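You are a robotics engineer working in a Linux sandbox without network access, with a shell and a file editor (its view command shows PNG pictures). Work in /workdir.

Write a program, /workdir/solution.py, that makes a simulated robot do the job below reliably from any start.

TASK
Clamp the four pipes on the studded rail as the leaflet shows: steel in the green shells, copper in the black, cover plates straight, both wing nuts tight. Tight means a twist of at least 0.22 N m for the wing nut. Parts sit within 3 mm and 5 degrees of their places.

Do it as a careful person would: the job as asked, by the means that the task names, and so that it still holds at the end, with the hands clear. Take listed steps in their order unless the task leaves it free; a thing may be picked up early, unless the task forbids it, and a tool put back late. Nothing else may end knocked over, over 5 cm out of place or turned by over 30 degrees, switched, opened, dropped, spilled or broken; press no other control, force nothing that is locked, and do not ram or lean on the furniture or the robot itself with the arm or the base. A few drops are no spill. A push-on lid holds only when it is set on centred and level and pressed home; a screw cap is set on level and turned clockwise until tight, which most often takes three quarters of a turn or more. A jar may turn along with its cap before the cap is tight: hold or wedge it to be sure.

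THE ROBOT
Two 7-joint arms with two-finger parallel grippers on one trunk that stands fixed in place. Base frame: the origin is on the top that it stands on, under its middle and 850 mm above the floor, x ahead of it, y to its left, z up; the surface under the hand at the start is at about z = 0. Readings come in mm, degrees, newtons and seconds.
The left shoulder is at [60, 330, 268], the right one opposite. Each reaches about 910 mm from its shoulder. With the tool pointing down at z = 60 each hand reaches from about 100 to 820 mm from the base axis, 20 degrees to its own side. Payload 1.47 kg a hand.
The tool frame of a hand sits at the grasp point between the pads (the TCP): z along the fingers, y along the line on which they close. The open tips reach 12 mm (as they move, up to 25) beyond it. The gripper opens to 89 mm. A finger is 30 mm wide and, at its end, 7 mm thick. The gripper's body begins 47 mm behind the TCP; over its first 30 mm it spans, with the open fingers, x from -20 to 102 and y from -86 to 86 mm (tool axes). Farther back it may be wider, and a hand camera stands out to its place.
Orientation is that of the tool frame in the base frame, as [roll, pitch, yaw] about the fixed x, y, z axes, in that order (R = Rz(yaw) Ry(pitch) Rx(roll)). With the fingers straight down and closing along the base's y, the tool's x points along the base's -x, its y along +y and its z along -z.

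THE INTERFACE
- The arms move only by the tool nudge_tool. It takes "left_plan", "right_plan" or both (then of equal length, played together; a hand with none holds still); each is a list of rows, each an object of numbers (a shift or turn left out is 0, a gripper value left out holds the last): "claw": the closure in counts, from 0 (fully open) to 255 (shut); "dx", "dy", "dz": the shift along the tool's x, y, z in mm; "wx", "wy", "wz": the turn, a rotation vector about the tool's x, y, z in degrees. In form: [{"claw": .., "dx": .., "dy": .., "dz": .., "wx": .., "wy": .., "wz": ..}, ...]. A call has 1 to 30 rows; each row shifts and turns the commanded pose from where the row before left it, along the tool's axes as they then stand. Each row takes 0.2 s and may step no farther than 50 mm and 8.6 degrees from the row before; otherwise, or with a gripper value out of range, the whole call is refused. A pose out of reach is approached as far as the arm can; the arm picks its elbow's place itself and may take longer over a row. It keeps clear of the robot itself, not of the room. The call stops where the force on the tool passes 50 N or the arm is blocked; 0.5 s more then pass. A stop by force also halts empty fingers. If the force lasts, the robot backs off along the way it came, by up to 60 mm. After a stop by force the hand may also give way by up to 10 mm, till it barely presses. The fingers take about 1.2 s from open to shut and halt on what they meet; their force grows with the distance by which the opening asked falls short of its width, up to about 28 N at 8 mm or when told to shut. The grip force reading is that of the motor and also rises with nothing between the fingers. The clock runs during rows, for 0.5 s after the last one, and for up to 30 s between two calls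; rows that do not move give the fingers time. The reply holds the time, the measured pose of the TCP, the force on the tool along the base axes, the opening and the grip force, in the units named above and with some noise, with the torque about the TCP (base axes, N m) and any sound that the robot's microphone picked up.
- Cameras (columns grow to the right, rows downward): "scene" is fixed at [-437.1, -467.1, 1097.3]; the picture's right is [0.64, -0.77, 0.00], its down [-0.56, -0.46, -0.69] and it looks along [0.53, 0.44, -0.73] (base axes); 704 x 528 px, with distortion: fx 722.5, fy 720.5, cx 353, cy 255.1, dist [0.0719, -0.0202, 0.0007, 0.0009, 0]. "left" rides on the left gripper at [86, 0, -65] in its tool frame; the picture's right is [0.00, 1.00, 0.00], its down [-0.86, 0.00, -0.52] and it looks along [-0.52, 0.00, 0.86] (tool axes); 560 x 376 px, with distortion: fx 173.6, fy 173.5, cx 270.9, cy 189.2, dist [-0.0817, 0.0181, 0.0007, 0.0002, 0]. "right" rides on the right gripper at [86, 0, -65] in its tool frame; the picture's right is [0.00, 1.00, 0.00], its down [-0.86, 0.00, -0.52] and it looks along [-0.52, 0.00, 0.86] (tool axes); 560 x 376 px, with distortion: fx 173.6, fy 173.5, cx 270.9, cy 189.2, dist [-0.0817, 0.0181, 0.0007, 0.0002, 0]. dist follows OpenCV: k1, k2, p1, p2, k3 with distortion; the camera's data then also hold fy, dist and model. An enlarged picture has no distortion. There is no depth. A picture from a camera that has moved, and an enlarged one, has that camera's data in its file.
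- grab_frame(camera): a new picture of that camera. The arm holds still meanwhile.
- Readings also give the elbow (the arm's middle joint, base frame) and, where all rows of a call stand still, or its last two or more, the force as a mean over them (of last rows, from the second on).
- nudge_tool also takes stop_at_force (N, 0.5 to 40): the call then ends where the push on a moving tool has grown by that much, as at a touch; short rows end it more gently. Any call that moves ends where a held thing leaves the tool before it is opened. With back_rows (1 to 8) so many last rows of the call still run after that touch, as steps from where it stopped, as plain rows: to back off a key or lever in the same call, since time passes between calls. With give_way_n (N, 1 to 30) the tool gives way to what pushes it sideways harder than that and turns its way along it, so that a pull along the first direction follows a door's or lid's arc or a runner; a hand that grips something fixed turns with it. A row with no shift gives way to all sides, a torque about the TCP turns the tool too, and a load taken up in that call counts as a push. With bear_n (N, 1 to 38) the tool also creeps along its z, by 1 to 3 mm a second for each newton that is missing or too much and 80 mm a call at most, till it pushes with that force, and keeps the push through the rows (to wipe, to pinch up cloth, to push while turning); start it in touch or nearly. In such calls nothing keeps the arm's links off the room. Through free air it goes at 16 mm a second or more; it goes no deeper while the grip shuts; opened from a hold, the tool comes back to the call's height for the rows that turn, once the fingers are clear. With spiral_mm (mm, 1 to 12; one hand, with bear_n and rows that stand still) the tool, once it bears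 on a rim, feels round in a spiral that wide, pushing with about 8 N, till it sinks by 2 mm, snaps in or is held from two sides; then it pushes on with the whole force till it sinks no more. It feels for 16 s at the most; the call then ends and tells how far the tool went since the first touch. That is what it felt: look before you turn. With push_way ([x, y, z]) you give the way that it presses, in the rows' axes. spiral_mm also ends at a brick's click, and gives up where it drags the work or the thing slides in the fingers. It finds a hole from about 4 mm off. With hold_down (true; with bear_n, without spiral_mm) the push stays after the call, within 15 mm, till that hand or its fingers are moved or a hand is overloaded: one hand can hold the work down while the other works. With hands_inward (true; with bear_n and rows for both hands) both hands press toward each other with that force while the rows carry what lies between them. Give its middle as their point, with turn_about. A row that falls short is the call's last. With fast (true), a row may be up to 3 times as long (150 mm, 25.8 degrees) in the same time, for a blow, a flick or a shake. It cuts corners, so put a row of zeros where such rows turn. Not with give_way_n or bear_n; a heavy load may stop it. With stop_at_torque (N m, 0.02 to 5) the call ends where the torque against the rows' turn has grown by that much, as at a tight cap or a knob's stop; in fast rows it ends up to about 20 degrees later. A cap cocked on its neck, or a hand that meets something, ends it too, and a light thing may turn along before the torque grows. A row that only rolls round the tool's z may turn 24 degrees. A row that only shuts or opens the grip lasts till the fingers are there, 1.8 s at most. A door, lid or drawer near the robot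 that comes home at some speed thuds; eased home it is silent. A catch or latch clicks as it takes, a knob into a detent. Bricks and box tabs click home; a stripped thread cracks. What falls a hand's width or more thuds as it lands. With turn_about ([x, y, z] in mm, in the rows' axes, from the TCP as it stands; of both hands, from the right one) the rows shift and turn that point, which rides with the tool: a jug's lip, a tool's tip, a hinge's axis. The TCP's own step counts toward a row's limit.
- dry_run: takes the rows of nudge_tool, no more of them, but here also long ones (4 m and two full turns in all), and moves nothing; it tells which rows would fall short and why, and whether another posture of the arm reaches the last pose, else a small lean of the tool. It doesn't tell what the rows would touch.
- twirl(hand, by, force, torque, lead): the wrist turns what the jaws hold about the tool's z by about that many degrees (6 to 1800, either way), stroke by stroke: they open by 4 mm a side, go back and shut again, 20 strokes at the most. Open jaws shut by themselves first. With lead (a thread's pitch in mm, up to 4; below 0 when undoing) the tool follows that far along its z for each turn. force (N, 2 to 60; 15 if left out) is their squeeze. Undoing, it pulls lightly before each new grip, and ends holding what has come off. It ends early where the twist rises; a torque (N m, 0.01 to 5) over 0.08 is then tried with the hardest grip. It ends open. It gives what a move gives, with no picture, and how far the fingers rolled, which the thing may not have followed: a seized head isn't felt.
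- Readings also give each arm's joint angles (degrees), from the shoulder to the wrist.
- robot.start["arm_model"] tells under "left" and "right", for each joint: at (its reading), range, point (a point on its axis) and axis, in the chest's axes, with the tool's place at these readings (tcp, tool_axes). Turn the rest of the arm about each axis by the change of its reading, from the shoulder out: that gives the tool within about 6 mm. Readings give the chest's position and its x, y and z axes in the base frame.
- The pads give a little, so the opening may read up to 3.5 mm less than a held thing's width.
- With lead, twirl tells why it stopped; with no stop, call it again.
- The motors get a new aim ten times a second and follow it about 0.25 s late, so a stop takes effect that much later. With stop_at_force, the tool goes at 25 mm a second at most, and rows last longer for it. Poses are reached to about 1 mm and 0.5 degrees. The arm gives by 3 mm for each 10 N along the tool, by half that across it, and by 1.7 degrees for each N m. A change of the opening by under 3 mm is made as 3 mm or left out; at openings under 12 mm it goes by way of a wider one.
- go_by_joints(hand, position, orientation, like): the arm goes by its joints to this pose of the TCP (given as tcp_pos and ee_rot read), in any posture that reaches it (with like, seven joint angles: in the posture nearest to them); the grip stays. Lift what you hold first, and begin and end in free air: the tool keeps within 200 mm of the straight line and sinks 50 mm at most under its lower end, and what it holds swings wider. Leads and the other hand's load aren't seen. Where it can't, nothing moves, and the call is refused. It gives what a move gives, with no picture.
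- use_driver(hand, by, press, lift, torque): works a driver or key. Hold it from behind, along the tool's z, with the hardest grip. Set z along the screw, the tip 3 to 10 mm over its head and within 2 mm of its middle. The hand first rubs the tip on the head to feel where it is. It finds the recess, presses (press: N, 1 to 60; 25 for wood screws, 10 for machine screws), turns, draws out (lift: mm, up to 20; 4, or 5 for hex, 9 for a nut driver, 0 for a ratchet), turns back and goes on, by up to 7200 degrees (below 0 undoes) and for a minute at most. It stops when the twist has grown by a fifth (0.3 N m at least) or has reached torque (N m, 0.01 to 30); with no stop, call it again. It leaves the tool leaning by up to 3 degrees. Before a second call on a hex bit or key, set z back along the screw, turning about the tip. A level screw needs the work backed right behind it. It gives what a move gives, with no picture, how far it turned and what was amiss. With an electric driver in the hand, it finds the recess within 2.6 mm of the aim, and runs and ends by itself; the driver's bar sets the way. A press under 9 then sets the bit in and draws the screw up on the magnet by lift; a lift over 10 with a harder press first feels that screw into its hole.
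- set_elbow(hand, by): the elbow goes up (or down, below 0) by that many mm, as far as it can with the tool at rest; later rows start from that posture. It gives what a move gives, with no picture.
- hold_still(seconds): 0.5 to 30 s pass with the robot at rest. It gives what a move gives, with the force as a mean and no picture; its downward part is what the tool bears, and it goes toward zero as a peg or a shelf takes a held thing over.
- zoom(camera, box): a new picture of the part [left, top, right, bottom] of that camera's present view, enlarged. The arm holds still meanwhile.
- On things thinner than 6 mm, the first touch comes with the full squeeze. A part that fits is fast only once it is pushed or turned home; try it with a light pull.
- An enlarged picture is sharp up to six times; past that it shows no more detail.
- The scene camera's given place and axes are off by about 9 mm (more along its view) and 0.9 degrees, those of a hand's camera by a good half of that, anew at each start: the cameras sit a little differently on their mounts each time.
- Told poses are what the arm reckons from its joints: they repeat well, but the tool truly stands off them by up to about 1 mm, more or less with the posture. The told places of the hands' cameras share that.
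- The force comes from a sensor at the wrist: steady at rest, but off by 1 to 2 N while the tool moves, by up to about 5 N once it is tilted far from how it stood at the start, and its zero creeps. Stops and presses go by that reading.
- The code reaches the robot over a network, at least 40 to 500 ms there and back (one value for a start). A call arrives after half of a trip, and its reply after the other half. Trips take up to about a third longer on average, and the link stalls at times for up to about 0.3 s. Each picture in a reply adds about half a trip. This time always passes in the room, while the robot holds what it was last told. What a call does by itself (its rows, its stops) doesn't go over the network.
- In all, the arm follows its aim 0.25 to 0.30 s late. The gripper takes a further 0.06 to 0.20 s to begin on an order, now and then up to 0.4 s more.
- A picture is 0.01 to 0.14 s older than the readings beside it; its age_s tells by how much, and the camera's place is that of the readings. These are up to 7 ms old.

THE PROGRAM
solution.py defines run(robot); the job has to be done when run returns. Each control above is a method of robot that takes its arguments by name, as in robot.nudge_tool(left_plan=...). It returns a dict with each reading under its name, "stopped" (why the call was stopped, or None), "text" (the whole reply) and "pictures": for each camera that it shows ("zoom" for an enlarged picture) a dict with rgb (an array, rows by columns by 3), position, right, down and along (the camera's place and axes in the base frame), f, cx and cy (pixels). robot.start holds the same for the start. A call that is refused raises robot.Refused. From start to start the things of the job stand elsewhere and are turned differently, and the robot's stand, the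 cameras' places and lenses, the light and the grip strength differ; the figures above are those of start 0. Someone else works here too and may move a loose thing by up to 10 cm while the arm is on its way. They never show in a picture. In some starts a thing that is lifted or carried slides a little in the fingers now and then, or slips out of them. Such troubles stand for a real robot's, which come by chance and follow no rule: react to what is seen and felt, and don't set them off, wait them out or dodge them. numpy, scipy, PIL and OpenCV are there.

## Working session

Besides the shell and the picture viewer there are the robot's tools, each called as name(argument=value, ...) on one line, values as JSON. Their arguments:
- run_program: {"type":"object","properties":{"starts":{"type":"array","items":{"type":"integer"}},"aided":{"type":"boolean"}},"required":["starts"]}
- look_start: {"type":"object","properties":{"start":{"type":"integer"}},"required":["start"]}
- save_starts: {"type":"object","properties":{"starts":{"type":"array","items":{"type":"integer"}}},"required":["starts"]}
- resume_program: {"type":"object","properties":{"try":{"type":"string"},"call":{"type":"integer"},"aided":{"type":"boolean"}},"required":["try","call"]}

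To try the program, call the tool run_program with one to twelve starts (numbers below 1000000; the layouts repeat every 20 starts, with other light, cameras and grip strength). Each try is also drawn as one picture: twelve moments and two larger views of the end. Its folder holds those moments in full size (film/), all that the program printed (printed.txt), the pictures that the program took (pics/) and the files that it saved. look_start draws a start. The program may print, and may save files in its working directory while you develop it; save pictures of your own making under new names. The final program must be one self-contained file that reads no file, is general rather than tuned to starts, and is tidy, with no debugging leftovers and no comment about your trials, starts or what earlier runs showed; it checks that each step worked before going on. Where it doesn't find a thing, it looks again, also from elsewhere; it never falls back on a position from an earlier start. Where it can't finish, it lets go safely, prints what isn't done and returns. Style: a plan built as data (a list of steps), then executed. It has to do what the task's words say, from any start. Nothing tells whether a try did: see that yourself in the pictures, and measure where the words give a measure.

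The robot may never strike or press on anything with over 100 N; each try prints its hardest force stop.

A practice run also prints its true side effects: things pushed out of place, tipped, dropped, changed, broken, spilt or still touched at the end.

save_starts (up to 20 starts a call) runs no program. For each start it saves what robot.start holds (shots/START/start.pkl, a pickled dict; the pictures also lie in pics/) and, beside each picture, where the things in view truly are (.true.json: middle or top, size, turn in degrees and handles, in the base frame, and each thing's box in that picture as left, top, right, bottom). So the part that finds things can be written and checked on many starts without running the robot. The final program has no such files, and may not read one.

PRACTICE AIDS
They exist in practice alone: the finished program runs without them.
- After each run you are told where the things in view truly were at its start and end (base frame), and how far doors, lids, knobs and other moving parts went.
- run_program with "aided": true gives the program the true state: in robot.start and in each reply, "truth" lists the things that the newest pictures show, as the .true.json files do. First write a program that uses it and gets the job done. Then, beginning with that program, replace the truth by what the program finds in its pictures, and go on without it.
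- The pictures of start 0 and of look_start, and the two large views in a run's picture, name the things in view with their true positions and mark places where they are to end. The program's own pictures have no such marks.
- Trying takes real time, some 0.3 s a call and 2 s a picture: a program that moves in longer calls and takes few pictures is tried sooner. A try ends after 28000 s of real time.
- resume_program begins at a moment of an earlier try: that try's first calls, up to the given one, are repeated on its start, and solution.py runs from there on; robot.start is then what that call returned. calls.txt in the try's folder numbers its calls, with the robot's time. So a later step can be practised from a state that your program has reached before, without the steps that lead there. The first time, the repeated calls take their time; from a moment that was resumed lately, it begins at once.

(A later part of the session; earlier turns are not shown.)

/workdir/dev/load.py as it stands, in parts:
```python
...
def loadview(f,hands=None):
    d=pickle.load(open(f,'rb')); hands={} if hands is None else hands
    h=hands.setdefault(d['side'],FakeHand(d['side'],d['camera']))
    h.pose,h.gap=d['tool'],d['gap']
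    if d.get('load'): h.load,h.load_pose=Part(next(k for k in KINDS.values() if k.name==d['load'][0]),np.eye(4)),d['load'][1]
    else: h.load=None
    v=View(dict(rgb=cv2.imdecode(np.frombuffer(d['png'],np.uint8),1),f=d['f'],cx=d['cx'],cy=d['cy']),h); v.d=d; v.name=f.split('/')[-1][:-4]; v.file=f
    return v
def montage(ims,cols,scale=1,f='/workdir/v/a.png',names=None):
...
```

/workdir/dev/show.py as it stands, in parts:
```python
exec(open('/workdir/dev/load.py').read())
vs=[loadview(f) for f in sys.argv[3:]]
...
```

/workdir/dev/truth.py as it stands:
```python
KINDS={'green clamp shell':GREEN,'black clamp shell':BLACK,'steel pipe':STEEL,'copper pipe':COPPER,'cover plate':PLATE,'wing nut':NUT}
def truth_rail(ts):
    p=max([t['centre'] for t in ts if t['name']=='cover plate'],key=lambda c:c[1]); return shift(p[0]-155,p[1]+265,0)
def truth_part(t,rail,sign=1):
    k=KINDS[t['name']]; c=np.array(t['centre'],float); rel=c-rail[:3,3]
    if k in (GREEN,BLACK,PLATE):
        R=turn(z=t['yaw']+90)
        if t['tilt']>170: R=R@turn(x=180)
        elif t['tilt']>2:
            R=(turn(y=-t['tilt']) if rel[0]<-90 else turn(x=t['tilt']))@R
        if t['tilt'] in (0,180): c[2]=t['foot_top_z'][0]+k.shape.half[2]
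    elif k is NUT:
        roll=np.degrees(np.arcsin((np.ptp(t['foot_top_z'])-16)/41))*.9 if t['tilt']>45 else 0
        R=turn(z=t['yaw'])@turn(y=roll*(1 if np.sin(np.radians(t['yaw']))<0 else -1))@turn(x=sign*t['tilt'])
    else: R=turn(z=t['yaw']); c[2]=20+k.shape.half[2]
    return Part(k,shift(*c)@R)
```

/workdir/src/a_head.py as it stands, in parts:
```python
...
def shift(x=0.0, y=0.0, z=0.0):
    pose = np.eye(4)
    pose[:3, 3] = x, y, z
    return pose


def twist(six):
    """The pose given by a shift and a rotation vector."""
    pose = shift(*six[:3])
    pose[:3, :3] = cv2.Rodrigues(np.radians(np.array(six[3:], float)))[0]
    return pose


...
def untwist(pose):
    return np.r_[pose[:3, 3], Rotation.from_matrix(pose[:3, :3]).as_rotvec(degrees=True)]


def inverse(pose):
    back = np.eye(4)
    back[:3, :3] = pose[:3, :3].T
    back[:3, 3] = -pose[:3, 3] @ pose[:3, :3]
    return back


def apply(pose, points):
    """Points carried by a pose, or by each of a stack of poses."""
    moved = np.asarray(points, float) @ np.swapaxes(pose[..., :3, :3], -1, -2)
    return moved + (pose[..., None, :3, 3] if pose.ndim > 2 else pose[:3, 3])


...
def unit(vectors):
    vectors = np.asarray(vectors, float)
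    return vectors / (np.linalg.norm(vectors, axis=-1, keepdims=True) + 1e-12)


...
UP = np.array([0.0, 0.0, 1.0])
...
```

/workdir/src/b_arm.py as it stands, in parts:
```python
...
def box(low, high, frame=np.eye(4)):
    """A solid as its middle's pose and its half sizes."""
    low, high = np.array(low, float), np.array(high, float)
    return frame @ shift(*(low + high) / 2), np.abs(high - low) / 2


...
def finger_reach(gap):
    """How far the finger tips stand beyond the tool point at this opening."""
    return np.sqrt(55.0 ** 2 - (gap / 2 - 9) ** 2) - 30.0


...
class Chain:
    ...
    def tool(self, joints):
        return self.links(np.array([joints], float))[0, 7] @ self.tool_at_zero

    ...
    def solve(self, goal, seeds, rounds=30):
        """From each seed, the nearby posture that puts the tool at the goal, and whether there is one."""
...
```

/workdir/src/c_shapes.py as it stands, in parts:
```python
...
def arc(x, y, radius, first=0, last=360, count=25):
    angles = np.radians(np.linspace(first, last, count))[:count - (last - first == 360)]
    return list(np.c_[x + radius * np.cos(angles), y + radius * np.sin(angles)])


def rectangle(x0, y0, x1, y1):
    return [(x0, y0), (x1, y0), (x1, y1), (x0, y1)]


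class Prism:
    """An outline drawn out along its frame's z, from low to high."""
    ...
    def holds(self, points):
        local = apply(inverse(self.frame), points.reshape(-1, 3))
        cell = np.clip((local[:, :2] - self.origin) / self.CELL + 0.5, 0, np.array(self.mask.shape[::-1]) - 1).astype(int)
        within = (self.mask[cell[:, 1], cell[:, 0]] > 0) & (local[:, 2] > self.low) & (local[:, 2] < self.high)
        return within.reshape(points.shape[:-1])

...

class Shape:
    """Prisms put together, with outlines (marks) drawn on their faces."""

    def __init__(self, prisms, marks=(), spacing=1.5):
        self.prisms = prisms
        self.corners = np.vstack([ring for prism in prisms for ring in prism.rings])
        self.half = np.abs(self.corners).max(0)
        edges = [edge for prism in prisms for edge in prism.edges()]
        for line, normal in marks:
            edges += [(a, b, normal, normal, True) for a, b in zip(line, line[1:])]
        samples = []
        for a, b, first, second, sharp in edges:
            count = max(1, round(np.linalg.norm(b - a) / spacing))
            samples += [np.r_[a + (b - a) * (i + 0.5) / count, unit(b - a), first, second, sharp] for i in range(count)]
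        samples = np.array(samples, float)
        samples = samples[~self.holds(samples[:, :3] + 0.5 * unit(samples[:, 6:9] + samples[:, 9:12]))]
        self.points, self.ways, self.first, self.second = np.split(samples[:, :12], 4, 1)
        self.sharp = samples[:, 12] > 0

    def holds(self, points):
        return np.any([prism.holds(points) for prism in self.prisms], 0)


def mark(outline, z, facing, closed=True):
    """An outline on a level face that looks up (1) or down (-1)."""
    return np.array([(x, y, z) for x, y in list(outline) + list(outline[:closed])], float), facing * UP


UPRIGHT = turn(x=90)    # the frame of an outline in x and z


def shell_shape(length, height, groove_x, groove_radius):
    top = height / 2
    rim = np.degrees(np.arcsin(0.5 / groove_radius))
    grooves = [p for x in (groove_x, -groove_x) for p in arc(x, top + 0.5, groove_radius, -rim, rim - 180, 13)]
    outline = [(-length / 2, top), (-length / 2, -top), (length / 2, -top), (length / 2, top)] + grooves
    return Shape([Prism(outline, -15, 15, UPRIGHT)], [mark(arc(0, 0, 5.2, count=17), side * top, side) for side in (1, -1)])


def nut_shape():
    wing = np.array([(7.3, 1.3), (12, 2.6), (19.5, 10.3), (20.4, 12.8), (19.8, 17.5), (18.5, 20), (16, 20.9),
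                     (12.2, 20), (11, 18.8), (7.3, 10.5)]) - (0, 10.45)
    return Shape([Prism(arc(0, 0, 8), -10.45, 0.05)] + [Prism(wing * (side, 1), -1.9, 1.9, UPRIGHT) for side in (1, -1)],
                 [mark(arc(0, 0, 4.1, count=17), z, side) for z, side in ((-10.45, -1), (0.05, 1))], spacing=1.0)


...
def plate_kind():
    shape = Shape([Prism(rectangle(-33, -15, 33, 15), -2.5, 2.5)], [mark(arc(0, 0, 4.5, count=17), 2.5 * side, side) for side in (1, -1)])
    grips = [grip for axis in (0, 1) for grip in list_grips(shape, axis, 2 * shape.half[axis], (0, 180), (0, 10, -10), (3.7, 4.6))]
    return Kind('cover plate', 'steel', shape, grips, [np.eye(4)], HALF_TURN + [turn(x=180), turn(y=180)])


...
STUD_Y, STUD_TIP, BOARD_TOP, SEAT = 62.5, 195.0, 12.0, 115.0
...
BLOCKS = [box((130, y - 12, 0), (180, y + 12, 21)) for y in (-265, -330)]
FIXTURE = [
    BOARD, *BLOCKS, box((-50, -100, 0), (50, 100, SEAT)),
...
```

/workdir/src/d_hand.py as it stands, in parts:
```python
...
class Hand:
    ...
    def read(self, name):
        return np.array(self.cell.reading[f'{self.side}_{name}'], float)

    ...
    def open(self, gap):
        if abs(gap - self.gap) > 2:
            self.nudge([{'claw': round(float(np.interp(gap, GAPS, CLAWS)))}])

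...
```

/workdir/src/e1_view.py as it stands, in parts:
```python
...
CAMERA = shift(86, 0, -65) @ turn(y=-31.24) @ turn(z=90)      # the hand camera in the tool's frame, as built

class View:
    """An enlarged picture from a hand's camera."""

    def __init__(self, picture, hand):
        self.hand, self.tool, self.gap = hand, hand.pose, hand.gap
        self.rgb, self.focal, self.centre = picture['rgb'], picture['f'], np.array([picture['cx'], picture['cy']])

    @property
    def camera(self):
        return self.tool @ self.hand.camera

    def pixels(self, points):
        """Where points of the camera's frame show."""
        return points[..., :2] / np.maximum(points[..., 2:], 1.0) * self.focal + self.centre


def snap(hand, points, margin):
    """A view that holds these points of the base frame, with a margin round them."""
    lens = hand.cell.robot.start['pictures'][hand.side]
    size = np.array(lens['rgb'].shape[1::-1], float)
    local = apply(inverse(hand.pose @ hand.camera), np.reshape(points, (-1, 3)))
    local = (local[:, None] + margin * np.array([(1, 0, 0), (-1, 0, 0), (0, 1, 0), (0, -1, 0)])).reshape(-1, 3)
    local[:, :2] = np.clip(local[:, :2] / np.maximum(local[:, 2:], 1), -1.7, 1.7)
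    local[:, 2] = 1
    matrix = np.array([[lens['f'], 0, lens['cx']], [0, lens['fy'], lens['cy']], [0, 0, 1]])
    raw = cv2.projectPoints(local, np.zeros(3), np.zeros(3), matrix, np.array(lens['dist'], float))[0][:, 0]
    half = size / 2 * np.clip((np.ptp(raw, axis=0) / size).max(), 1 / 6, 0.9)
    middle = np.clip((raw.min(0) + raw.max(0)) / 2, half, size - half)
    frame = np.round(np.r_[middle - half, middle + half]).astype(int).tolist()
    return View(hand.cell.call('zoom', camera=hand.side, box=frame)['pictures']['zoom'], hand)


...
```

View /workdir/v/a.png

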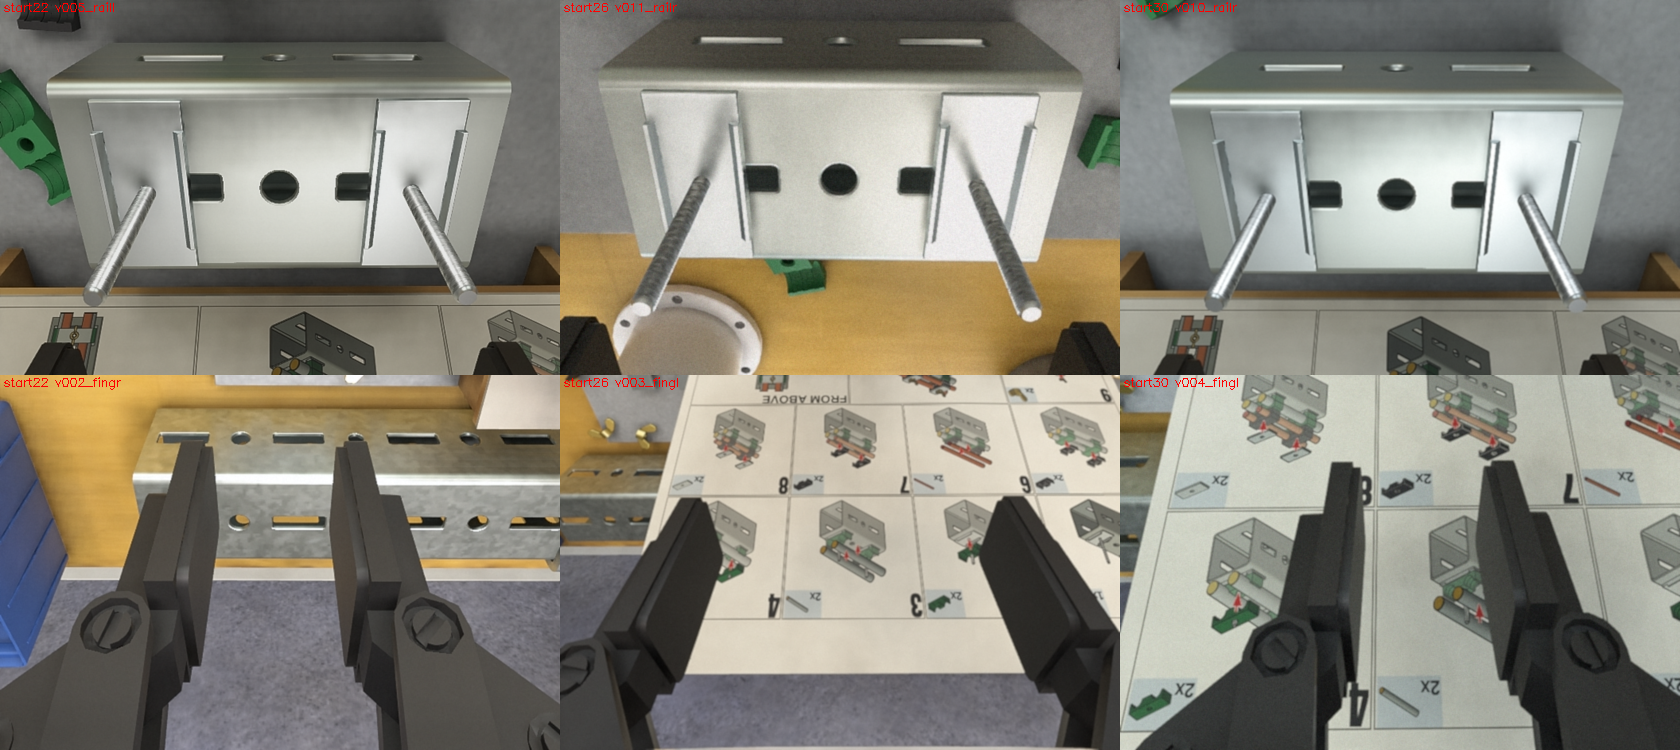

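```bash
cd /workdir; cat > /tmp/edit.py <<'E'
s=open('/workdir/src/e1_view.py').read()
old=s[s.index("class View:"):s.index("def snap(")]
new='''BINS = 8                # the directions into which edges are sorted


def blur(image, sigma):
    return cv2.GaussianBlur(image, (0, 0), sigma)


def sample(image, pixels):
    flat = pixels.reshape(1, -1, 2) if pixels.ndim == 2 else pixels
    values = cv2.remap(image, flat.astype(np.float32), None, cv2.INTER_LINEAR, borderMode=cv2.BORDER_REPLICATE)
    return values[0] if pixels.ndim == 2 else values


class View:
    """An enlarged picture from a hand's camera."""

    def __init__(self, picture, hand):
        self.hand, self.tool, self.gap = hand, hand.pose, hand.gap
        self.rgb, self.focal, self.centre = picture['rgb'], picture['f'], np.array([picture['cx'], picture['cy']])
        self.size = np.array(self.rgb.shape[1::-1])
        self.smooth = blur(self.rgb.astype(np.float32), 1.0)
        self.tone = np.log(self.smooth + 30)
        self.cache = {}

    @property
    def camera(self):
        return self.tool @ self.hand.camera

    def pixels(self, points):
        """Where points of the camera's frame show."""
        return points[..., :2] / np.maximum(points[..., 2:], 1.0) * self.focal + self.centre

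    def where(self, points):
        """Where points of the base frame show."""
        return self.pixels(apply(inverse(self.camera), points))

    def shows(self, pixels, border=2):
        return ((pixels > border) & (pixels < self.size - 1 - border)).all(-1)

    def point(self, pixel, height):
        """The point at this height that shows at a pixel."""
        ray = self.camera[:3, :3] @ np.r_[(pixel - self.centre) / self.focal, 1]
        return self.camera[:3, 3] + ray * (height - self.camera[2, 3]) / ray[2]

    def scale(self, point):
        """Pixels for each mm at a point of the base frame."""
        return self.focal / max(apply(inverse(self.camera), point)[2], 1.0)

    def likeness(self, colour):
        """How much each pixel looks like a colour, from 0 to 1."""
        if colour not in self.cache:
            self.cache[colour] = colour_likeness(self.smooth, colour)
        return self.cache[colour]

    def edges(self):
        """For each direction, how clearly a sharp edge runs across it at each pixel, from 0 to 1."""
        if 'edges' not in self.cache:
            across, down = (cv2.Sobel(self.tone, cv2.CV_32F, *order) / 8 for order in ((1, 0), (0, 1)))
            xx, xy, yy = (blur((a * b).sum(2), 0.7) for a, b in ((across, across), (across, down), (down, down)))
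            grain = np.sqrt(np.percentile(xx + yy, 30))
            maps = []
            for heading in np.arange(BINS) * np.pi / BINS:
                c, s = np.cos(heading), np.sin(heading)
                power = np.maximum(xx * c * c + 2 * xy * c * s + yy * s * s, 0).astype(np.float32)
                ridge = np.maximum(np.sqrt(power) - 0.8 * blur(np.sqrt(power), 3.5) - grain, 0)
                maps.append(np.minimum(ridge / 0.025, 1) * (power / (xx + yy + 1e-9)) ** 2)
            self.cache['edges'] = np.array(maps, np.float32)
        return self.cache['edges']

    def fingers(self):
        """The fingers as solids."""
        y, z = self.gap / 2, finger_reach(self.gap)
        pieces = [((-16.5, y, -40), (16.5, y + 7, z)), ((-7, y, -40), (7, y + 14, z - 8)), ((-20, y - 2, -60), (22, y + 30, z - 36))]
        return [box(np.multiply(low, (1, side, 1)), np.multiply(high, (1, side, 1)), self.tool) for low, high in pieces for side in (1, -1)]


def colour_likeness(rgb, colour):
    red, green, blue = np.moveaxis(rgb, -1, 0) + 8
    light = rgb.mean(-1) + 8
    warmth = (red - blue) / (red + blue)
    if colour == 'green':
        likeness = ((green - np.maximum(red, blue)) / green - 0.06) / 0.12
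    elif colour == 'black':
        likeness = np.minimum((0.75 - light / np.percentile(light, 70)) / 0.2, (0.24 - np.abs(warmth)) / 0.08)
        likeness = np.minimum(likeness, 1 - colour_likeness(rgb, 'green'))
    elif colour == 'brass':
        likeness = np.minimum((warmth - 0.1) / 0.1, (green / red - 0.6) / 0.1)
    elif colour == 'copper':
        likeness = np.minimum((warmth - 0.1) / 0.1, (0.75 - green / red) / 0.1)
    elif colour == 'wood':
        likeness = (warmth - 0.15) / 0.15
    else:
        likeness = np.minimum((0.22 - np.abs(warmth)) / 0.1, 1 - colour_likeness(rgb, 'green'))
    return np.clip(likeness, 0, 1).astype(np.float32)


def hidden_by(solids, eye, points):
    """Which points one of the solids hides from the eye."""
    hidden = np.zeros(len(points), bool)
    for pose, half in solids:
        back = inverse(pose)
        start = apply(back, eye)
        ways = apply(back, points) - start + 1e-9
        first, second = (-half - start) / ways, (half - start) / ways
        enter, leave = np.minimum(first, second).max(1), np.maximum(first, second).min(1)
        hidden |= (enter < leave) & (leave > 0) & (enter < 1 - 1.5 / np.linalg.norm(ways, axis=1))
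    return hidden


'''
s=s.replace("\n\n"+old,new)
open('/workdir/src/e1_view.py','w').write(s)
E
python3 /tmp/edit.py
cat > src/e2_fit.py <<'E'

# ---------------------------------------------------------------- fitting shapes to pictures

class Outline:
    """The edges of a shape that show in a view, when it has a pose (local) in the camera's frame."""

    def __init__(self, view, shape, local, solids=(), every=1):
        rays = unit(inverse(local)[:3, 3] - shape.points)
        first, second = (rays * shape.first).sum(1), (rays * shape.second).sum(1)
        chosen = np.flatnonzero((first * second < 0) | (shape.sharp & (first > 0) & (second > 0)))[::every]
        points, rays, ways = shape.points[chosen], rays[chosen], shape.ways[chosen]
        bulge, outward = unit(shape.first[chosen] + shape.second[chosen]), np.cross(ways, rays)
        weights = np.linalg.norm(outward, axis=1) * shape.spacing * every
        outward = unit(outward) * np.where((outward * bulge).sum(1) < 0, -1, 1)[:, None]
        march = rays[:, None] * np.geomspace(0.7, 2 * shape.half.max(), 14)[:, None]
        rim = (first * second < 0)[chosen] & ~shape.holds((points + 0.8 * outward)[:, None] - march).any(1)
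        seen = apply(local, points)
        pixels = view.pixels(seen)
        along, out = (view.pixels(apply(local, points + 0.2 * way)) - pixels for way in (ways, outward))
        normals = unit(along[:, ::-1] * (1, -1))
        normals *= np.where((normals * out).sum(1) < 0, -1, 1)[:, None]
        keep = ~shape.holds((points + 0.5 * bulge)[:, None] + march).any(1)
        self.length = weights[keep].sum()
        if solids:
            keep &= view.shows(pixels) & ~hidden_by(solids, view.camera[:3, 3], apply(view.camera, seen))
        self.view, self.points, self.pixels, self.normals = view, points[keep], pixels[keep], normals[keep]
        self.rim, self.weights, self.scales = rim[keep], weights[keep], view.focal / np.maximum(seen[keep, 2], 1)
        self.bins = np.round(np.arctan2(*self.normals.T[::-1]) * BINS / np.pi).astype(int) % BINS

    def contrast(self, colour, pixels, steps):
        """The likeness to a colour a step inside and a step outside the edge."""
        likeness = self.view.likeness(colour)
        return sample(likeness, pixels - steps), sample(likeness, pixels + steps)

    def matches(self, colour, reach):
        """For each point, the pixel within reach that is likeliest its edge, and how much that counts."""
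        span = np.maximum(reach * self.scales, 2.0)
        steps = span[:, None] * np.linspace(-1, 1, int(np.clip(4 * span.max(), 9, 61)) | 1)
        line = self.pixels[:, None] + steps[..., None] * self.normals[:, None]
        across, along = self.normals[:, None], self.normals[:, None, ::-1] * (1, -1)
        slope = sum(sample(self.view.tone, line + 0.7 * across + k * along) - sample(self.view.tone, line - 0.7 * across + k * along)
                    for k in (-1.5, 0, 1.5))
        strength = np.linalg.norm(slope, axis=2) / 4.2
        merit = np.sqrt(np.minimum(strength, 0.15)) * np.exp(-0.7 * (steps / span[:, None]) ** 2)
        if colour:
            inner, outer = self.contrast(colour, line, across * np.maximum(0.8 * self.scales, 2)[:, None, None])
            merit *= np.where(self.rim[:, None], 0.4 + 0.3 * inner + np.maximum(inner - outer, 0), 1)
        peaks = (strength[:, 1:-1] > strength[:, :-2]) & (strength[:, 1:-1] >= strength[:, 2:])
        rows, best = np.arange(len(steps)), np.argmax(merit[:, 1:-1] * peaks, 1) + 1
        before, peak, after = (strength[rows, best + k] for k in (-1, 0, 1))
        fine = np.clip(0.5 * (before - after) / np.minimum(before - 2 * peak + after, -1e-9), -0.5, 0.5)
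        offsets = steps[rows, best] + fine * (steps[:, 1] - steps[:, 0])
        weights = self.weights * peaks.any(1) * np.clip((peak - 0.008) / 0.04, 0, 1)
        return self.pixels + offsets[:, None] * self.normals, weights

    def evidence(self, colour):
        """How many mm of edge speak for the shape being there, less those that speak against it."""
        if not len(self.points):
            return 0.0
        steps = np.maximum(0.6 * self.scales, 1.0)[:, None, None] * np.linspace(-1, 1, 5)[:, None]
        line = np.clip(np.round(self.pixels[:, None] + steps * self.normals[:, None]), 0, self.view.size - 1).astype(int)
        merit = self.view.edges()[self.bins[:, None], line[..., 1], line[..., 0]].max(1) - 0.35
        if colour:
            inner, outer = self.contrast(colour, self.pixels, self.normals * np.maximum(1.2 * self.scales, 2)[:, None])
            merit += self.rim * (inner - 0.4 * outer - 0.6)
        return float(merit @ self.weights)


def adjust(sights, spread, reaches):
    """The parameters with which the shapes fit their views best.

    A sight is (view, shape, colour, solids, place); place turns the parameters into the shape's
    pose in the camera's frame. The spread tells how far from zero each parameter is likely to be.
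    """
    spread = np.array(spread, float)
    values = np.zeros(len(spread))
    for reach in reaches:
        slopes, misfits, weights = [], [], []
        for view, shape, colour, solids, place in sights:
            outline = Outline(view, shape, place(values), solids, every=1 + (reach > 2))
            if not len(outline.points):
                continue
            targets, weight = outline.matches(colour, reach)
            trials = np.array([place(values + step) for step in np.vstack([0 * values, 0.01 * np.diag(spread)])])
            across = ((view.pixels(apply(trials, outline.points)) - targets) * outline.normals).sum(2) / outline.scales
            slopes.append((across[1:] - across[0]).T / 0.01)
            misfits.append(across[0])
            weights.append(weight)
        if not slopes:
            break
        slopes, misfits, weights = np.vstack(slopes), np.concatenate(misfits), np.concatenate(weights)
        step, tolerance = np.zeros(len(spread)), max(reach / 3.5, 0.25)
        for _ in range(6):
            trust = weights / (1 + ((misfits + slopes @ step) / tolerance) ** 2) / tolerance ** 2 / 10
            step = -np.linalg.solve((slopes.T * trust) @ slopes + np.eye(len(spread)), (slopes.T * trust) @ misfits + values / spread)
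        values = values + step * spread
    return values


def nudged(pose, six, axes=np.eye(4)):
    """A pose shifted along, and turned about its own middle round, the given axes."""
    frame = axes.copy()
    frame[:3, 3] = pose[:3, 3]
    return frame @ twist(six) @ inverse(frame) @ pose


def refine(views, shape, colour, pose, spread, reaches, solids=(), axes=np.eye(4)):
    """The pose near the given one that fits the views best."""
    sights = [(view, shape, colour, [*solids, *view.fingers()], lambda six, back=inverse(view.camera): back @ nudged(pose, six, axes))
              for view in views]
    return nudged(pose, adjust(sights, spread, reaches), axes)


def judge(views, shape, colour, pose, solids=()):
    """The evidence for a pose, for each mm of edge that ought to show, and in all."""
    outlines = [Outline(view, shape, inverse(view.camera) @ pose, [*solids, *view.fingers()]) for view in views]
    evidence = sum(outline.evidence(colour) for outline in outlines)
    return evidence / (sum(max(outline.weights.sum(), 0.5 * outline.length) for outline in outlines) + 1), evidence


class Scanner:
    """A coarse map of a view, for sliding outlines over it."""

    def __init__(self, view, colour, scale, cell):
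        self.view, self.shrink, self.cell = view, min(1.0, 1 / (scale * cell)), max(cell, 1 / scale)
        wide = np.ones((int(1.2 * cell * scale) * 2 + 1,) * 2, np.uint8)
        maps = [blur(cv2.dilate(edges, wide), 0.7 * cell * scale) - 0.4 for edges in view.edges()]
        likeness = view.likeness(colour)
        maps += [likeness - 0.7, 0.1 - 0.4 * likeness]
        self.maps = np.array([cv2.resize(layer, None, fx=self.shrink, fy=self.shrink, interpolation=cv2.INTER_AREA) for layer in maps])
        self.windows = {}

    def slide(self, outline, radius):
        """The best merit of an outline within a radius (mm) of where it is, and the shift in pixels that has it."""
        reach = int(radius / self.cell) + 1
        if reach not in self.windows:
            padded = np.pad(self.maps, [(0, 0)] + [(2 * reach + 1,) * 2] * 2, constant_values=-0.03)
            self.windows[reach] = np.lib.stride_tricks.sliding_window_view(padded, (2 * reach + 1,) * 2, (1, 2))
        windows, rim = self.windows[reach], outline.rim
        steps = outline.normals[rim] * 1.8 * self.cell * outline.scales[rim, None]
        pixels = np.vstack([outline.pixels, outline.pixels[rim] - steps, outline.pixels[rim] + steps])
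        layers = np.r_[outline.bins, np.repeat([BINS, BINS + 1], rim.sum())]
        weights = np.r_[outline.weights, outline.weights[rim], outline.weights[rim]].astype(np.float32)
        cells = np.clip(np.round((pixels + 0.5) * self.shrink - 0.5).astype(int) + reach + 1, 0, np.array(windows.shape[2:0:-1]) - 1)
        merits = np.tensordot(weights, windows[layers, cells[:, 1], cells[:, 0]], 1)
        row, column = np.unravel_index(np.argmax(merits), merits.shape)
        return float(merits[row, column]), np.array([column - reach, row - reach]) / self.shrink

    def place(self, shape, pose, radius, every=3):
        """The best merit of a shape when it is slid level from a pose, and the pose that has it."""
        view = self.view
        merit, pixels = self.slide(Outline(view, shape, inverse(view.camera) @ pose, every=every), radius)
        return merit, shift(*view.point(view.where(pose[:3, 3]) + pixels, pose[2, 3]) - pose[:3, 3]) @ pose
E
python3 - <<'E'
s=open('/workdir/src/c_shapes.py').read()
s=s.replace("        self.prisms = prisms\n","        self.prisms, self.spacing = prisms, spacing\n")
s=s.replace('''FIXTURE = [''','''

def rail_shape():
    """The rail's top, with its middle at the rail's foot."""
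    studs = [Prism(arc(0, y, 4), SEAT, STUD_TIP) for y in (-STUD_Y, STUD_Y)]
    plates = [Prism(rectangle(-42, y - 20, 42, y + 20), 112, SEAT) for y in (-STUD_Y, STUD_Y)]
    slots = [mark([(-7, 40 * side), (-7, 27 * side), (7, 27 * side), (7, 40 * side)], 112, 1, closed=False) for side in (1, -1)]
    ends = [mark([(-40, y), (40, y)], 112, 1, closed=False) for y in (-100, 100)]
    return Shape(studs + plates, [mark(arc(0, 0, 9.5), 112, 1), *slots, *ends])


def finger_shape():
    """The left finger's end, with its middle at the tip of its pad."""
    slab = Prism(rectangle(-16, 2, 16, 6.63), -30, -3.35)
    pad = Prism(rectangle(-16.15, 0.4, 14, 2), -30, -1.15)
    rib = Prism(rectangle(-5.1, 6.63, 5.1, 13.5), -30, -9.5)
    return Shape([slab, pad, rib], spacing=0.7)


RAIL, FINGER = rail_shape(), finger_shape()
FIXTURE = [''')
open('/workdir/src/c_shapes.py','w').write(s)
E
cat >> dev/load.py <<'E'
def overlay(v,items,k=1,crop=None,colour=(255,0,255),im=None):
    im=cv2.resize(v.rgb,None,fx=k,fy=k,interpolation=cv2.INTER_CUBIC) if im is None else im
    for it in items:
        o=it if isinstance(it,Outline) else Outline(v,it[0],inverse(v.camera)@it[1],v.fingers())
        for p,r in zip(o.pixels,o.rim):
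            p=(p+.5)*k-.5
            if 0<=p[0]<im.shape[1]-1 and 0<=p[1]<im.shape[0]-1: cv2.circle(im,(int(round(p[0])),int(round(p[1]))),0 if k<2 else 1,colour if r else (0,255,255),-1)
    return im
E
cat > /tmp/t.py <<'E'
exec(open('/workdir/dev/load.py').read())
ims=[]
for f in ['runs/008_start26/v002_fingr.pkl','runs/008_start30/v004_fingl.pkl','runs/008_start30/v003_fingl.pkl']:
    v=loadview(f); ims.append(cv2.resize(np.clip((v.rgb/255.)**.55*300,0,255).astype(np.uint8),None,fx=1.5,fy=1.5,interpolation=cv2.INTER_CUBIC))
ims.append(cv2.resize(v.edges().max(0)*255,None,fx=1.5,fy=1.5))
montage(ims,2)
E
python3 /tmp/t.py
```

```text
(no output)
```

View /workdir/v/a.png

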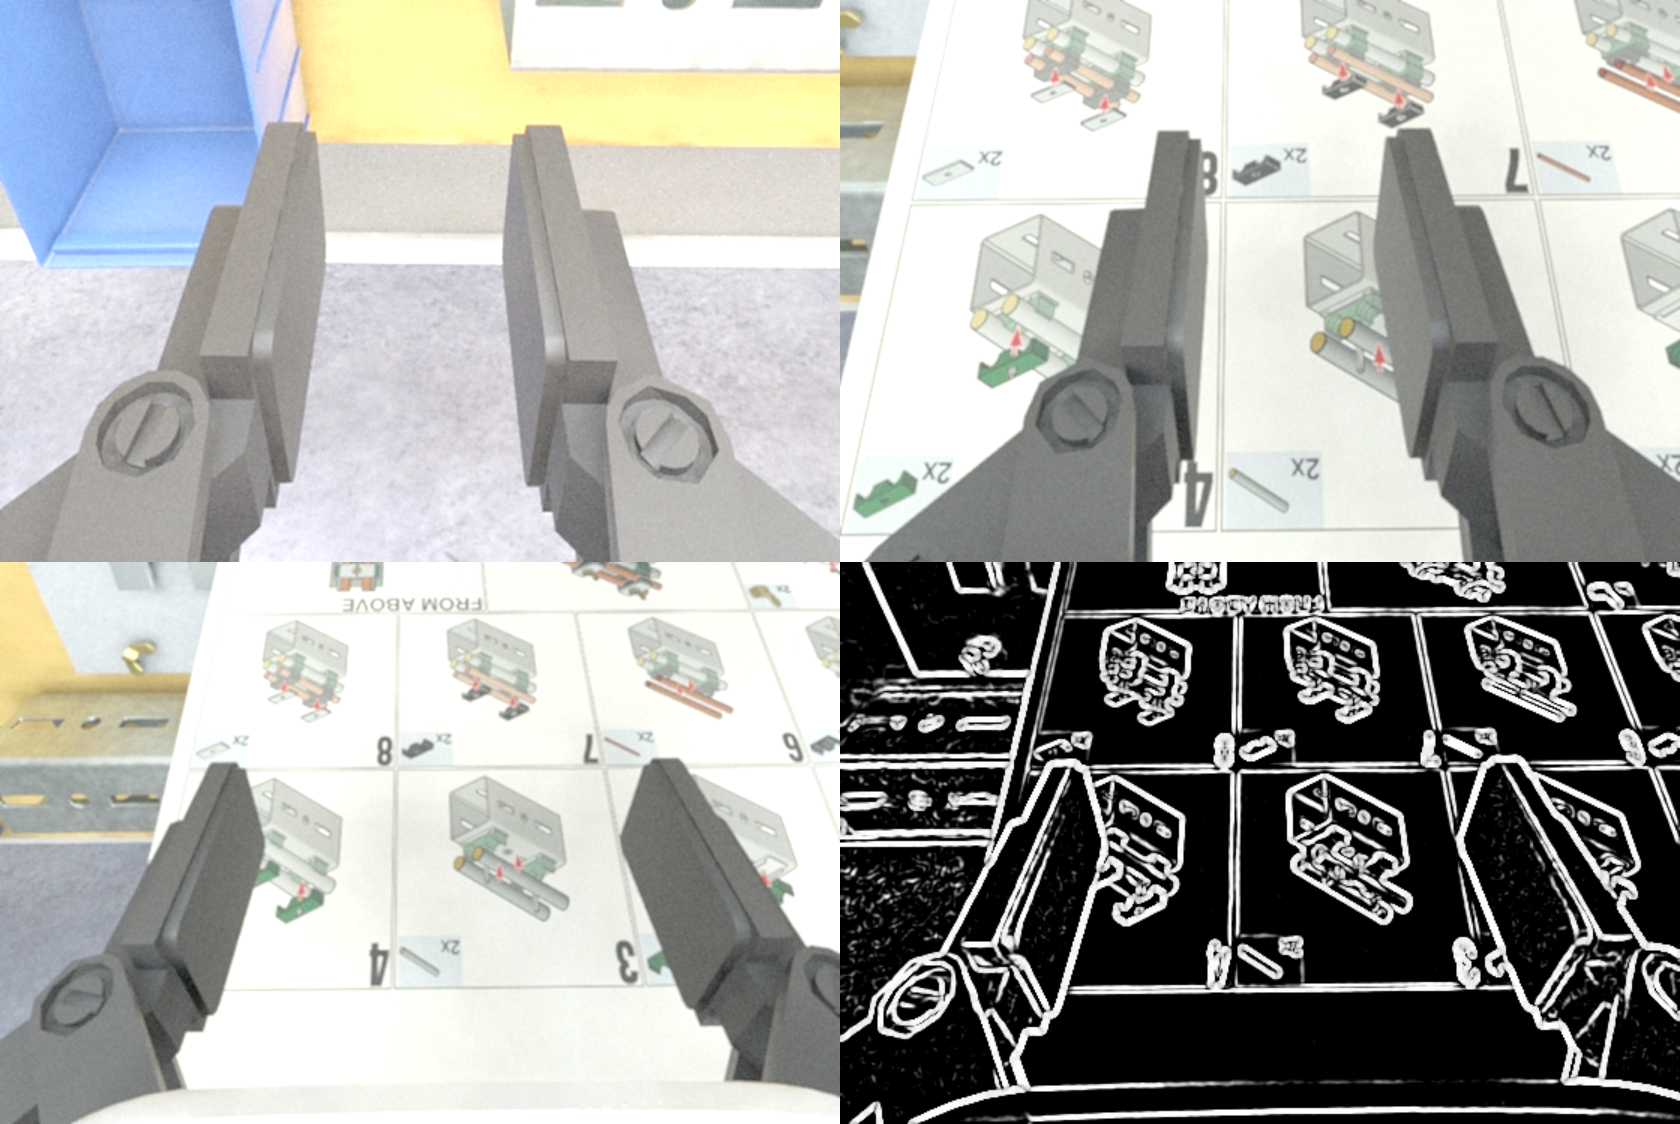

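```bash
cd /workdir; cat > /tmp/edit.py <<'E'
s=open('/workdir/src/c_shapes.py').read()
old=s[s.index("class Shape:"):s.index("UPRIGHT = ")]
new='''class Shape:
    """Prisms put together, and further edges on them."""

    def __init__(self, prisms, edges=(), spacing=1.5):
        self.prisms, self.spacing = prisms, spacing
        samples = []
        for a, b, first, second, sharp in [edge for prism in prisms for edge in prism.edges()] + list(edges):
            count = max(1, round(np.linalg.norm(b - a) / spacing))
            samples += [np.r_[a + (b - a) * (i + 0.5) / count, unit(b - a), first, second, sharp] for i in range(count)]
        samples = np.array(samples, float)
        samples = samples[~self.holds(samples[:, :3] + 0.5 * unit(samples[:, 6:9] + samples[:, 9:12]))]
        self.points, self.ways, self.first, self.second = np.split(samples[:, :12], 4, 1)
        self.sharp = samples[:, 12] > 0
        self.corners = np.vstack([ring for prism in prisms for ring in prism.rings] or [self.points])
        self.half = np.abs(self.corners).max(0)

    def holds(self, points):
        return np.any([np.zeros(points.shape[:-1], bool)] + [prism.holds(points) for prism in self.prisms], 0)


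def mark(outline, z, facing, closed=True):
    """The edges of an outline on a level face that looks up (1) or down (-1)."""
    line = np.array([(x, y, z) for x, y in outline + outline[:closed]], float)
    return [(a, b, facing * UP, facing * UP, True) for a, b in zip(line, line[1:])]


def bore(radius, half_depth, middle=0.0):
    """The two mouths of a hole along z."""
    return [edge for side in (1, -1) for edge in mark(arc(0, 0, radius, count=17), middle + side * half_depth, side)]


'''
s=s.replace(old,new)
s=s.replace("[mark(arc(0, 0, 5.2, count=17), side * top, side) for side in (1, -1)]","bore(5.2, top)")
s=s.replace("[mark(arc(0, 0, 4.1, count=17), z, side) for z, side in ((-10.45, -1), (0.05, 1))]","bore(4.1, 5.25, -5.2)")
s=s.replace("[mark(arc(0, 0, 4.5, count=17), 2.5 * side, side) for side in (1, -1)]","bore(4.5, 2.5)")
old=s[s.index("    slots = [mark"):s.index("FIXTURE = [")]
new='''    marks = mark(arc(0, 0, 9.5), 112, 1)
    for side in (1, -1):
        marks += mark([(-7, 40 * side), (-7, 27 * side), (7, 27 * side), (7, 40 * side)], 112, 1, closed=False)
        marks += mark([(-40, 100 * side), (40, 100 * side)], 112, 1, closed=False)
    return Shape(studs + plates, marks)


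def finger_shape(gap):
    """The outer edges of the fingers' ends as the hand's camera sees them, in the tool's frame."""
    x, y, z = np.eye(3)
    edges = [((16, 6.63, -5), (16, 6.63, -28), x, y), ((16, 2.5, -3.35), (16, 6, -3.35), x, z),
             ((10, 0.4, -1.15), (-10, 0.4, -1.15), -y, z), ((-16.15, 0.4, -5), (-16.15, 0.4, -23), -y, -x),
             ((5.1, 13.5, -11), (5.1, 13.5, -28), x, y), ((5.1, 9.5, -9.5), (5.1, 12.5, -9.5), x, z)]
    tip = np.array([0, gap / 2, finger_reach(gap)])
    return Shape([], [((tip + a) * side, (tip + b) * side, first * side, second * side, False)
                      for a, b, first, second in edges for side in ((1, 1, 1), (1, -1, 1))], spacing=0.6)


RAIL = rail_shape()
'''
s=s.replace(old,new)
open('/workdir/src/c_shapes.py','w').write(s)
E
python3 /tmp/edit.py
cat > dev/cal3.py <<'E'
exec(open('/workdir/dev/load.py').read())
RUNS=sorted(glob.glob('/workdir/runs/00[78]_*'))
def fsights(vs,cam): return [(v,finger_shape(v.gap),'black',[],lambda p:inverse(cam@twist(p[:6]))) for v in vs]
def calib(run,side,verbose=False):
    hands={}
    F=[loadview(f,hands) for f in sorted(glob.glob(run+'/v*_fing%s.pkl'%side[0]))]
    V=[loadview(f,hands) for f in sorted(glob.glob(run+'/v*_rail%s.pkl'%side[0]))]
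    h=hands[side]; h.camera=CAMERA
    p=adjust(fsights(F,CAMERA),[6,6,8,.01,.01,.01],[12,9,6,4,2.5,1.5,1]); cam1=CAMERA@twist(p)
    p2=adjust(fsights(F,cam1),[3,3,3,.6,.6,.6],[1.5,1,.7,.7]); cam2=cam1@twist(p2)
    h.camera=cam1; rail=V[0].d['rail'] if V else None; cam3=cam1; q=np.zeros(9)
    if V:
        q=adjust(fsights(F,cam1)+[(v,RAIL,None,v.fingers(),lambda p,v=v:inverse(v.tool@cam1@twist(p[:6]))@rail@twist([p[6],p[7],0,0,0,p[8]])) for v in V],[3,3,3,.6,.6,.6,5,5,1],[3,2,1.5,1,1,.7])
        cam3=cam1@twist(q[:6]); h.camera=cam3; rail=rail@twist([q[6],q[7],0,0,0,q[8]])
    if verbose: print(run[-7:],side[0],p[:3],untwist(inverse(CAMERA)@cam2),untwist(inverse(CAMERA)@cam3),q[6:])
    return h,F,V,rail
if __name__=='__main__':
    for k in range(4):
        s=pickle.load(open(f'/workdir/shots/{k}/start.pkl','rb')); p=s['pictures']['left']; T=shift(*s['left_tcp_pos']); T[:3,:3]=Rotation.from_euler('xyz',s['left_ee_rot'],degrees=True).as_matrix()
        C=shift(*p['position']); C[:3,:3]=np.array([p['right'],p['down'],p['along']]).T; print(untwist(inverse(T@CAMERA)@C))
    ims=[]
    for run in RUNS:
        for side in('left','right'):
            h,F,V,rail=calib(run,side,True)
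            if run[-2:] in('22','26') and side=='right': ims+=[overlay(V[0],[(RAIL,rail)],1.5),overlay(F[1],[Outline(F[1],finger_shape(F[1].gap),inverse(h.camera))],1.5)]
    montage(ims,2)
E
time python3 dev/cal3.py
```

```text
[ 0.63 -1.64 -0.36  0.09 -0.   -0.04]
[-0.7  -1.13 -0.45 -0.02 -0.07 -0.06]
[-1.    0.41  1.07  0.07 -0.04 -0.02]
[-0.05  0.41  0.48  0.06  0.01  0.03]
_start0 l [-5.04 -1.47  6.7 ] [-5.19 -1.27  6.57  0.12 -0.08 -0.39] [-5.09 -0.43  6.53  0.68 -0.13 -0.44] [ 0.09 -0.85 -0.22]
_start0 r [ 7.57  1.13 -7.29] [ 7.11  1.45 -7.47  0.16  0.18 -0.11] [ 7.57  1.13 -7.29  0.    0.   -0.  ] [0. 0. 0.]
start13 l [ 4.53 -2.91 -0.18] [ 3.71 -2.54 -0.38  0.22  0.3  -0.23] [ 3.8  -2.04 -0.86  0.57  0.28 -0.17] [-0.1   0.14  0.07]
start13 r [-3.27 -0.47  1.6 ] [-3.52 -0.27  1.47  0.21  0.18  0.18] [-4.08  0.49  1.04  0.61  0.46  0.14] [-0.34  0.22  0.18]
start16 l [ 0.57  3.78 -1.31] [ 1.02  4.14 -1.5   0.22 -0.15  0.22] [ 1.64  5.08 -1.44  0.61 -0.49  0.11] [-0.19 -0.37  0.07]
start16 r [-1.27  1.72 -1.48] [-1.19  2.06 -1.67  0.21  0.01  0.15] [-1.16  1.67 -2.    0.18  0.01  0.19] [ 0.1  -0.8  -0.06]
start21 l [-6.64  0.8   2.45] [-6.64  0.2   2.16  0.09  0.11  0.59] [-6.94  0.85  2.    0.58  0.26  0.54] [ 0.52 -0.35  0.19]
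start21 r [ 3.2  -2.35 -4.02] [ 2.48 -2.03 -4.3   0.22  0.29 -0.12] [ 1.94 -1.   -4.4   0.71  0.55 -0.14] [ 0.18 -0.59  0.01]
start22 l [-0.02 -0.41 -4.4 ] [-0.72  0.05 -4.65  0.26  0.34  0.04] [-0.8   0.12 -4.52  0.35  0.38  0.04] [ 0.84 -0.02  0.22]
start22 r [ 1.53  1.42 -1.77] [ 0.93  1.45 -2.07  0.22  0.23 -0.17] [ 1.15  1.94 -1.97  0.36  0.13 -0.23] [ 1.   -0.87  0.13]
start23 l [-2.18  1.51 12.12] [-1.95  1.39 12.14  0.   -0.04  0.24] [-1.78  1.81 11.79  0.15 -0.13  0.17] [-0.47  0.06  0.11]
start23 r [-7.4   0.36  8.73] [-7.16  0.45  8.41  0.06 -0.29 -0.38] [-7.7   1.23  8.21  0.5  -0.   -0.37] [-0.27 -0.3   0.03]
start26 l [-3.61  1.05  3.64] [-3.41  1.05  3.62  0.02 -0.06  0.14] [-3.1   1.25  4.16 -0.09 -0.18  0.3 ] [-0.26 -0.3   0.19]
start26 r [ 1.06 -1.69  3.43] [ 1.1  -1.48  3.14  0.26 -0.17 -0.45] [ 1.31 -0.91  3.26  0.57 -0.3  -0.51] [-0.25 -0.23  0.39]
start27 l [ 1.46 -2.26  0.68] [ 1.02 -1.72  0.4   0.34  0.17 -0.12] [ 1.07 -2.25  0.83  0.13  0.13 -0.09] [ 0.2  -0.05  0.08]
start27 r [-2.79 -8.44 -6.83] [-2.2  -8.27 -7.06  0.13 -0.23  0.1 ] [-2.09 -7.81 -7.06  0.37 -0.3   0.08] [ 0.23 -0.23 -0.04]
start29 l [1.79 4.96 4.15] [1.8  5.19 4.07 0.13 0.   0.02] [ 2.23  6.27  4.08  0.67 -0.22 -0.05] [ 0.35 -0.13  0.1 ]
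start29 r [ 4.04  5.55 -8.42] [ 3.74  5.81 -8.56  0.17  0.11 -0.12] [ 3.69  6.5  -8.57  0.58  0.1  -0.1 ] [ 0.87  0.09 -0.12]
start30 l [-5.47 -4.02 -5.26] [-5.69 -4.34 -5.76  0.14  0.24  0.58] [-5.76 -3.92 -5.26  0.3   0.27  0.53] [-0.13 -0.36 -0.07]
start30 r [ 1.69 -4.5  -9.66] [ 1.52 -4.41 -9.9   0.1   0.05 -0.09] [  1.47  -3.63 -10.09   0.49   0.08  -0.1 ] [-0.13  0.01  0.23]
start31 l [-3.2   4.18  5.18] [-3.06  4.2   5.1   0.04 -0.08 -0.01] [-3.24  4.97  4.98  0.33  0.02 -0.01] [-0.4  -0.23  0.14]
start31 r [ 2.13 -1.15 -9.08] [ 1.23 -0.96 -9.47  0.17  0.43  0.09] [ 0.92 -0.22 -9.57  0.5   0.56  0.1 ] [ 0.25 -0.99 -0.07]
start35 l [ 2.32 -4.82  4.27] [ 2.33 -4.79  4.01  0.16 -0.13 -0.31] [ 2.81 -4.72  3.86  0.23 -0.35 -0.29] [ 0.23  0.09 -0.01]
start35 r [5.36 1.56 2.7 ] [4.54 1.8  2.26 0.13 0.52 0.17] [3.86 3.09 2.28 0.7  0.85 0.24] [ 0.5  -0.49 -0.12]
start37 l [ 1.07 -5.25 -2.49] [ 0.56 -5.22 -2.73  0.12  0.17 -0.15] [ 0.75 -4.69 -2.85  0.42  0.08 -0.17] [ 0.23 -1.17 -0.02]
start37 r [-0.25  2.94 -9.54] [-0.61  3.45 -9.81  0.3   0.08 -0.26] [-0.57  3.15 -9.01  0.26  0.1  -0.26] [0.25 0.05 0.01]
real	0m8.083s
user	0m8.143s
sys	0m0.128s
```

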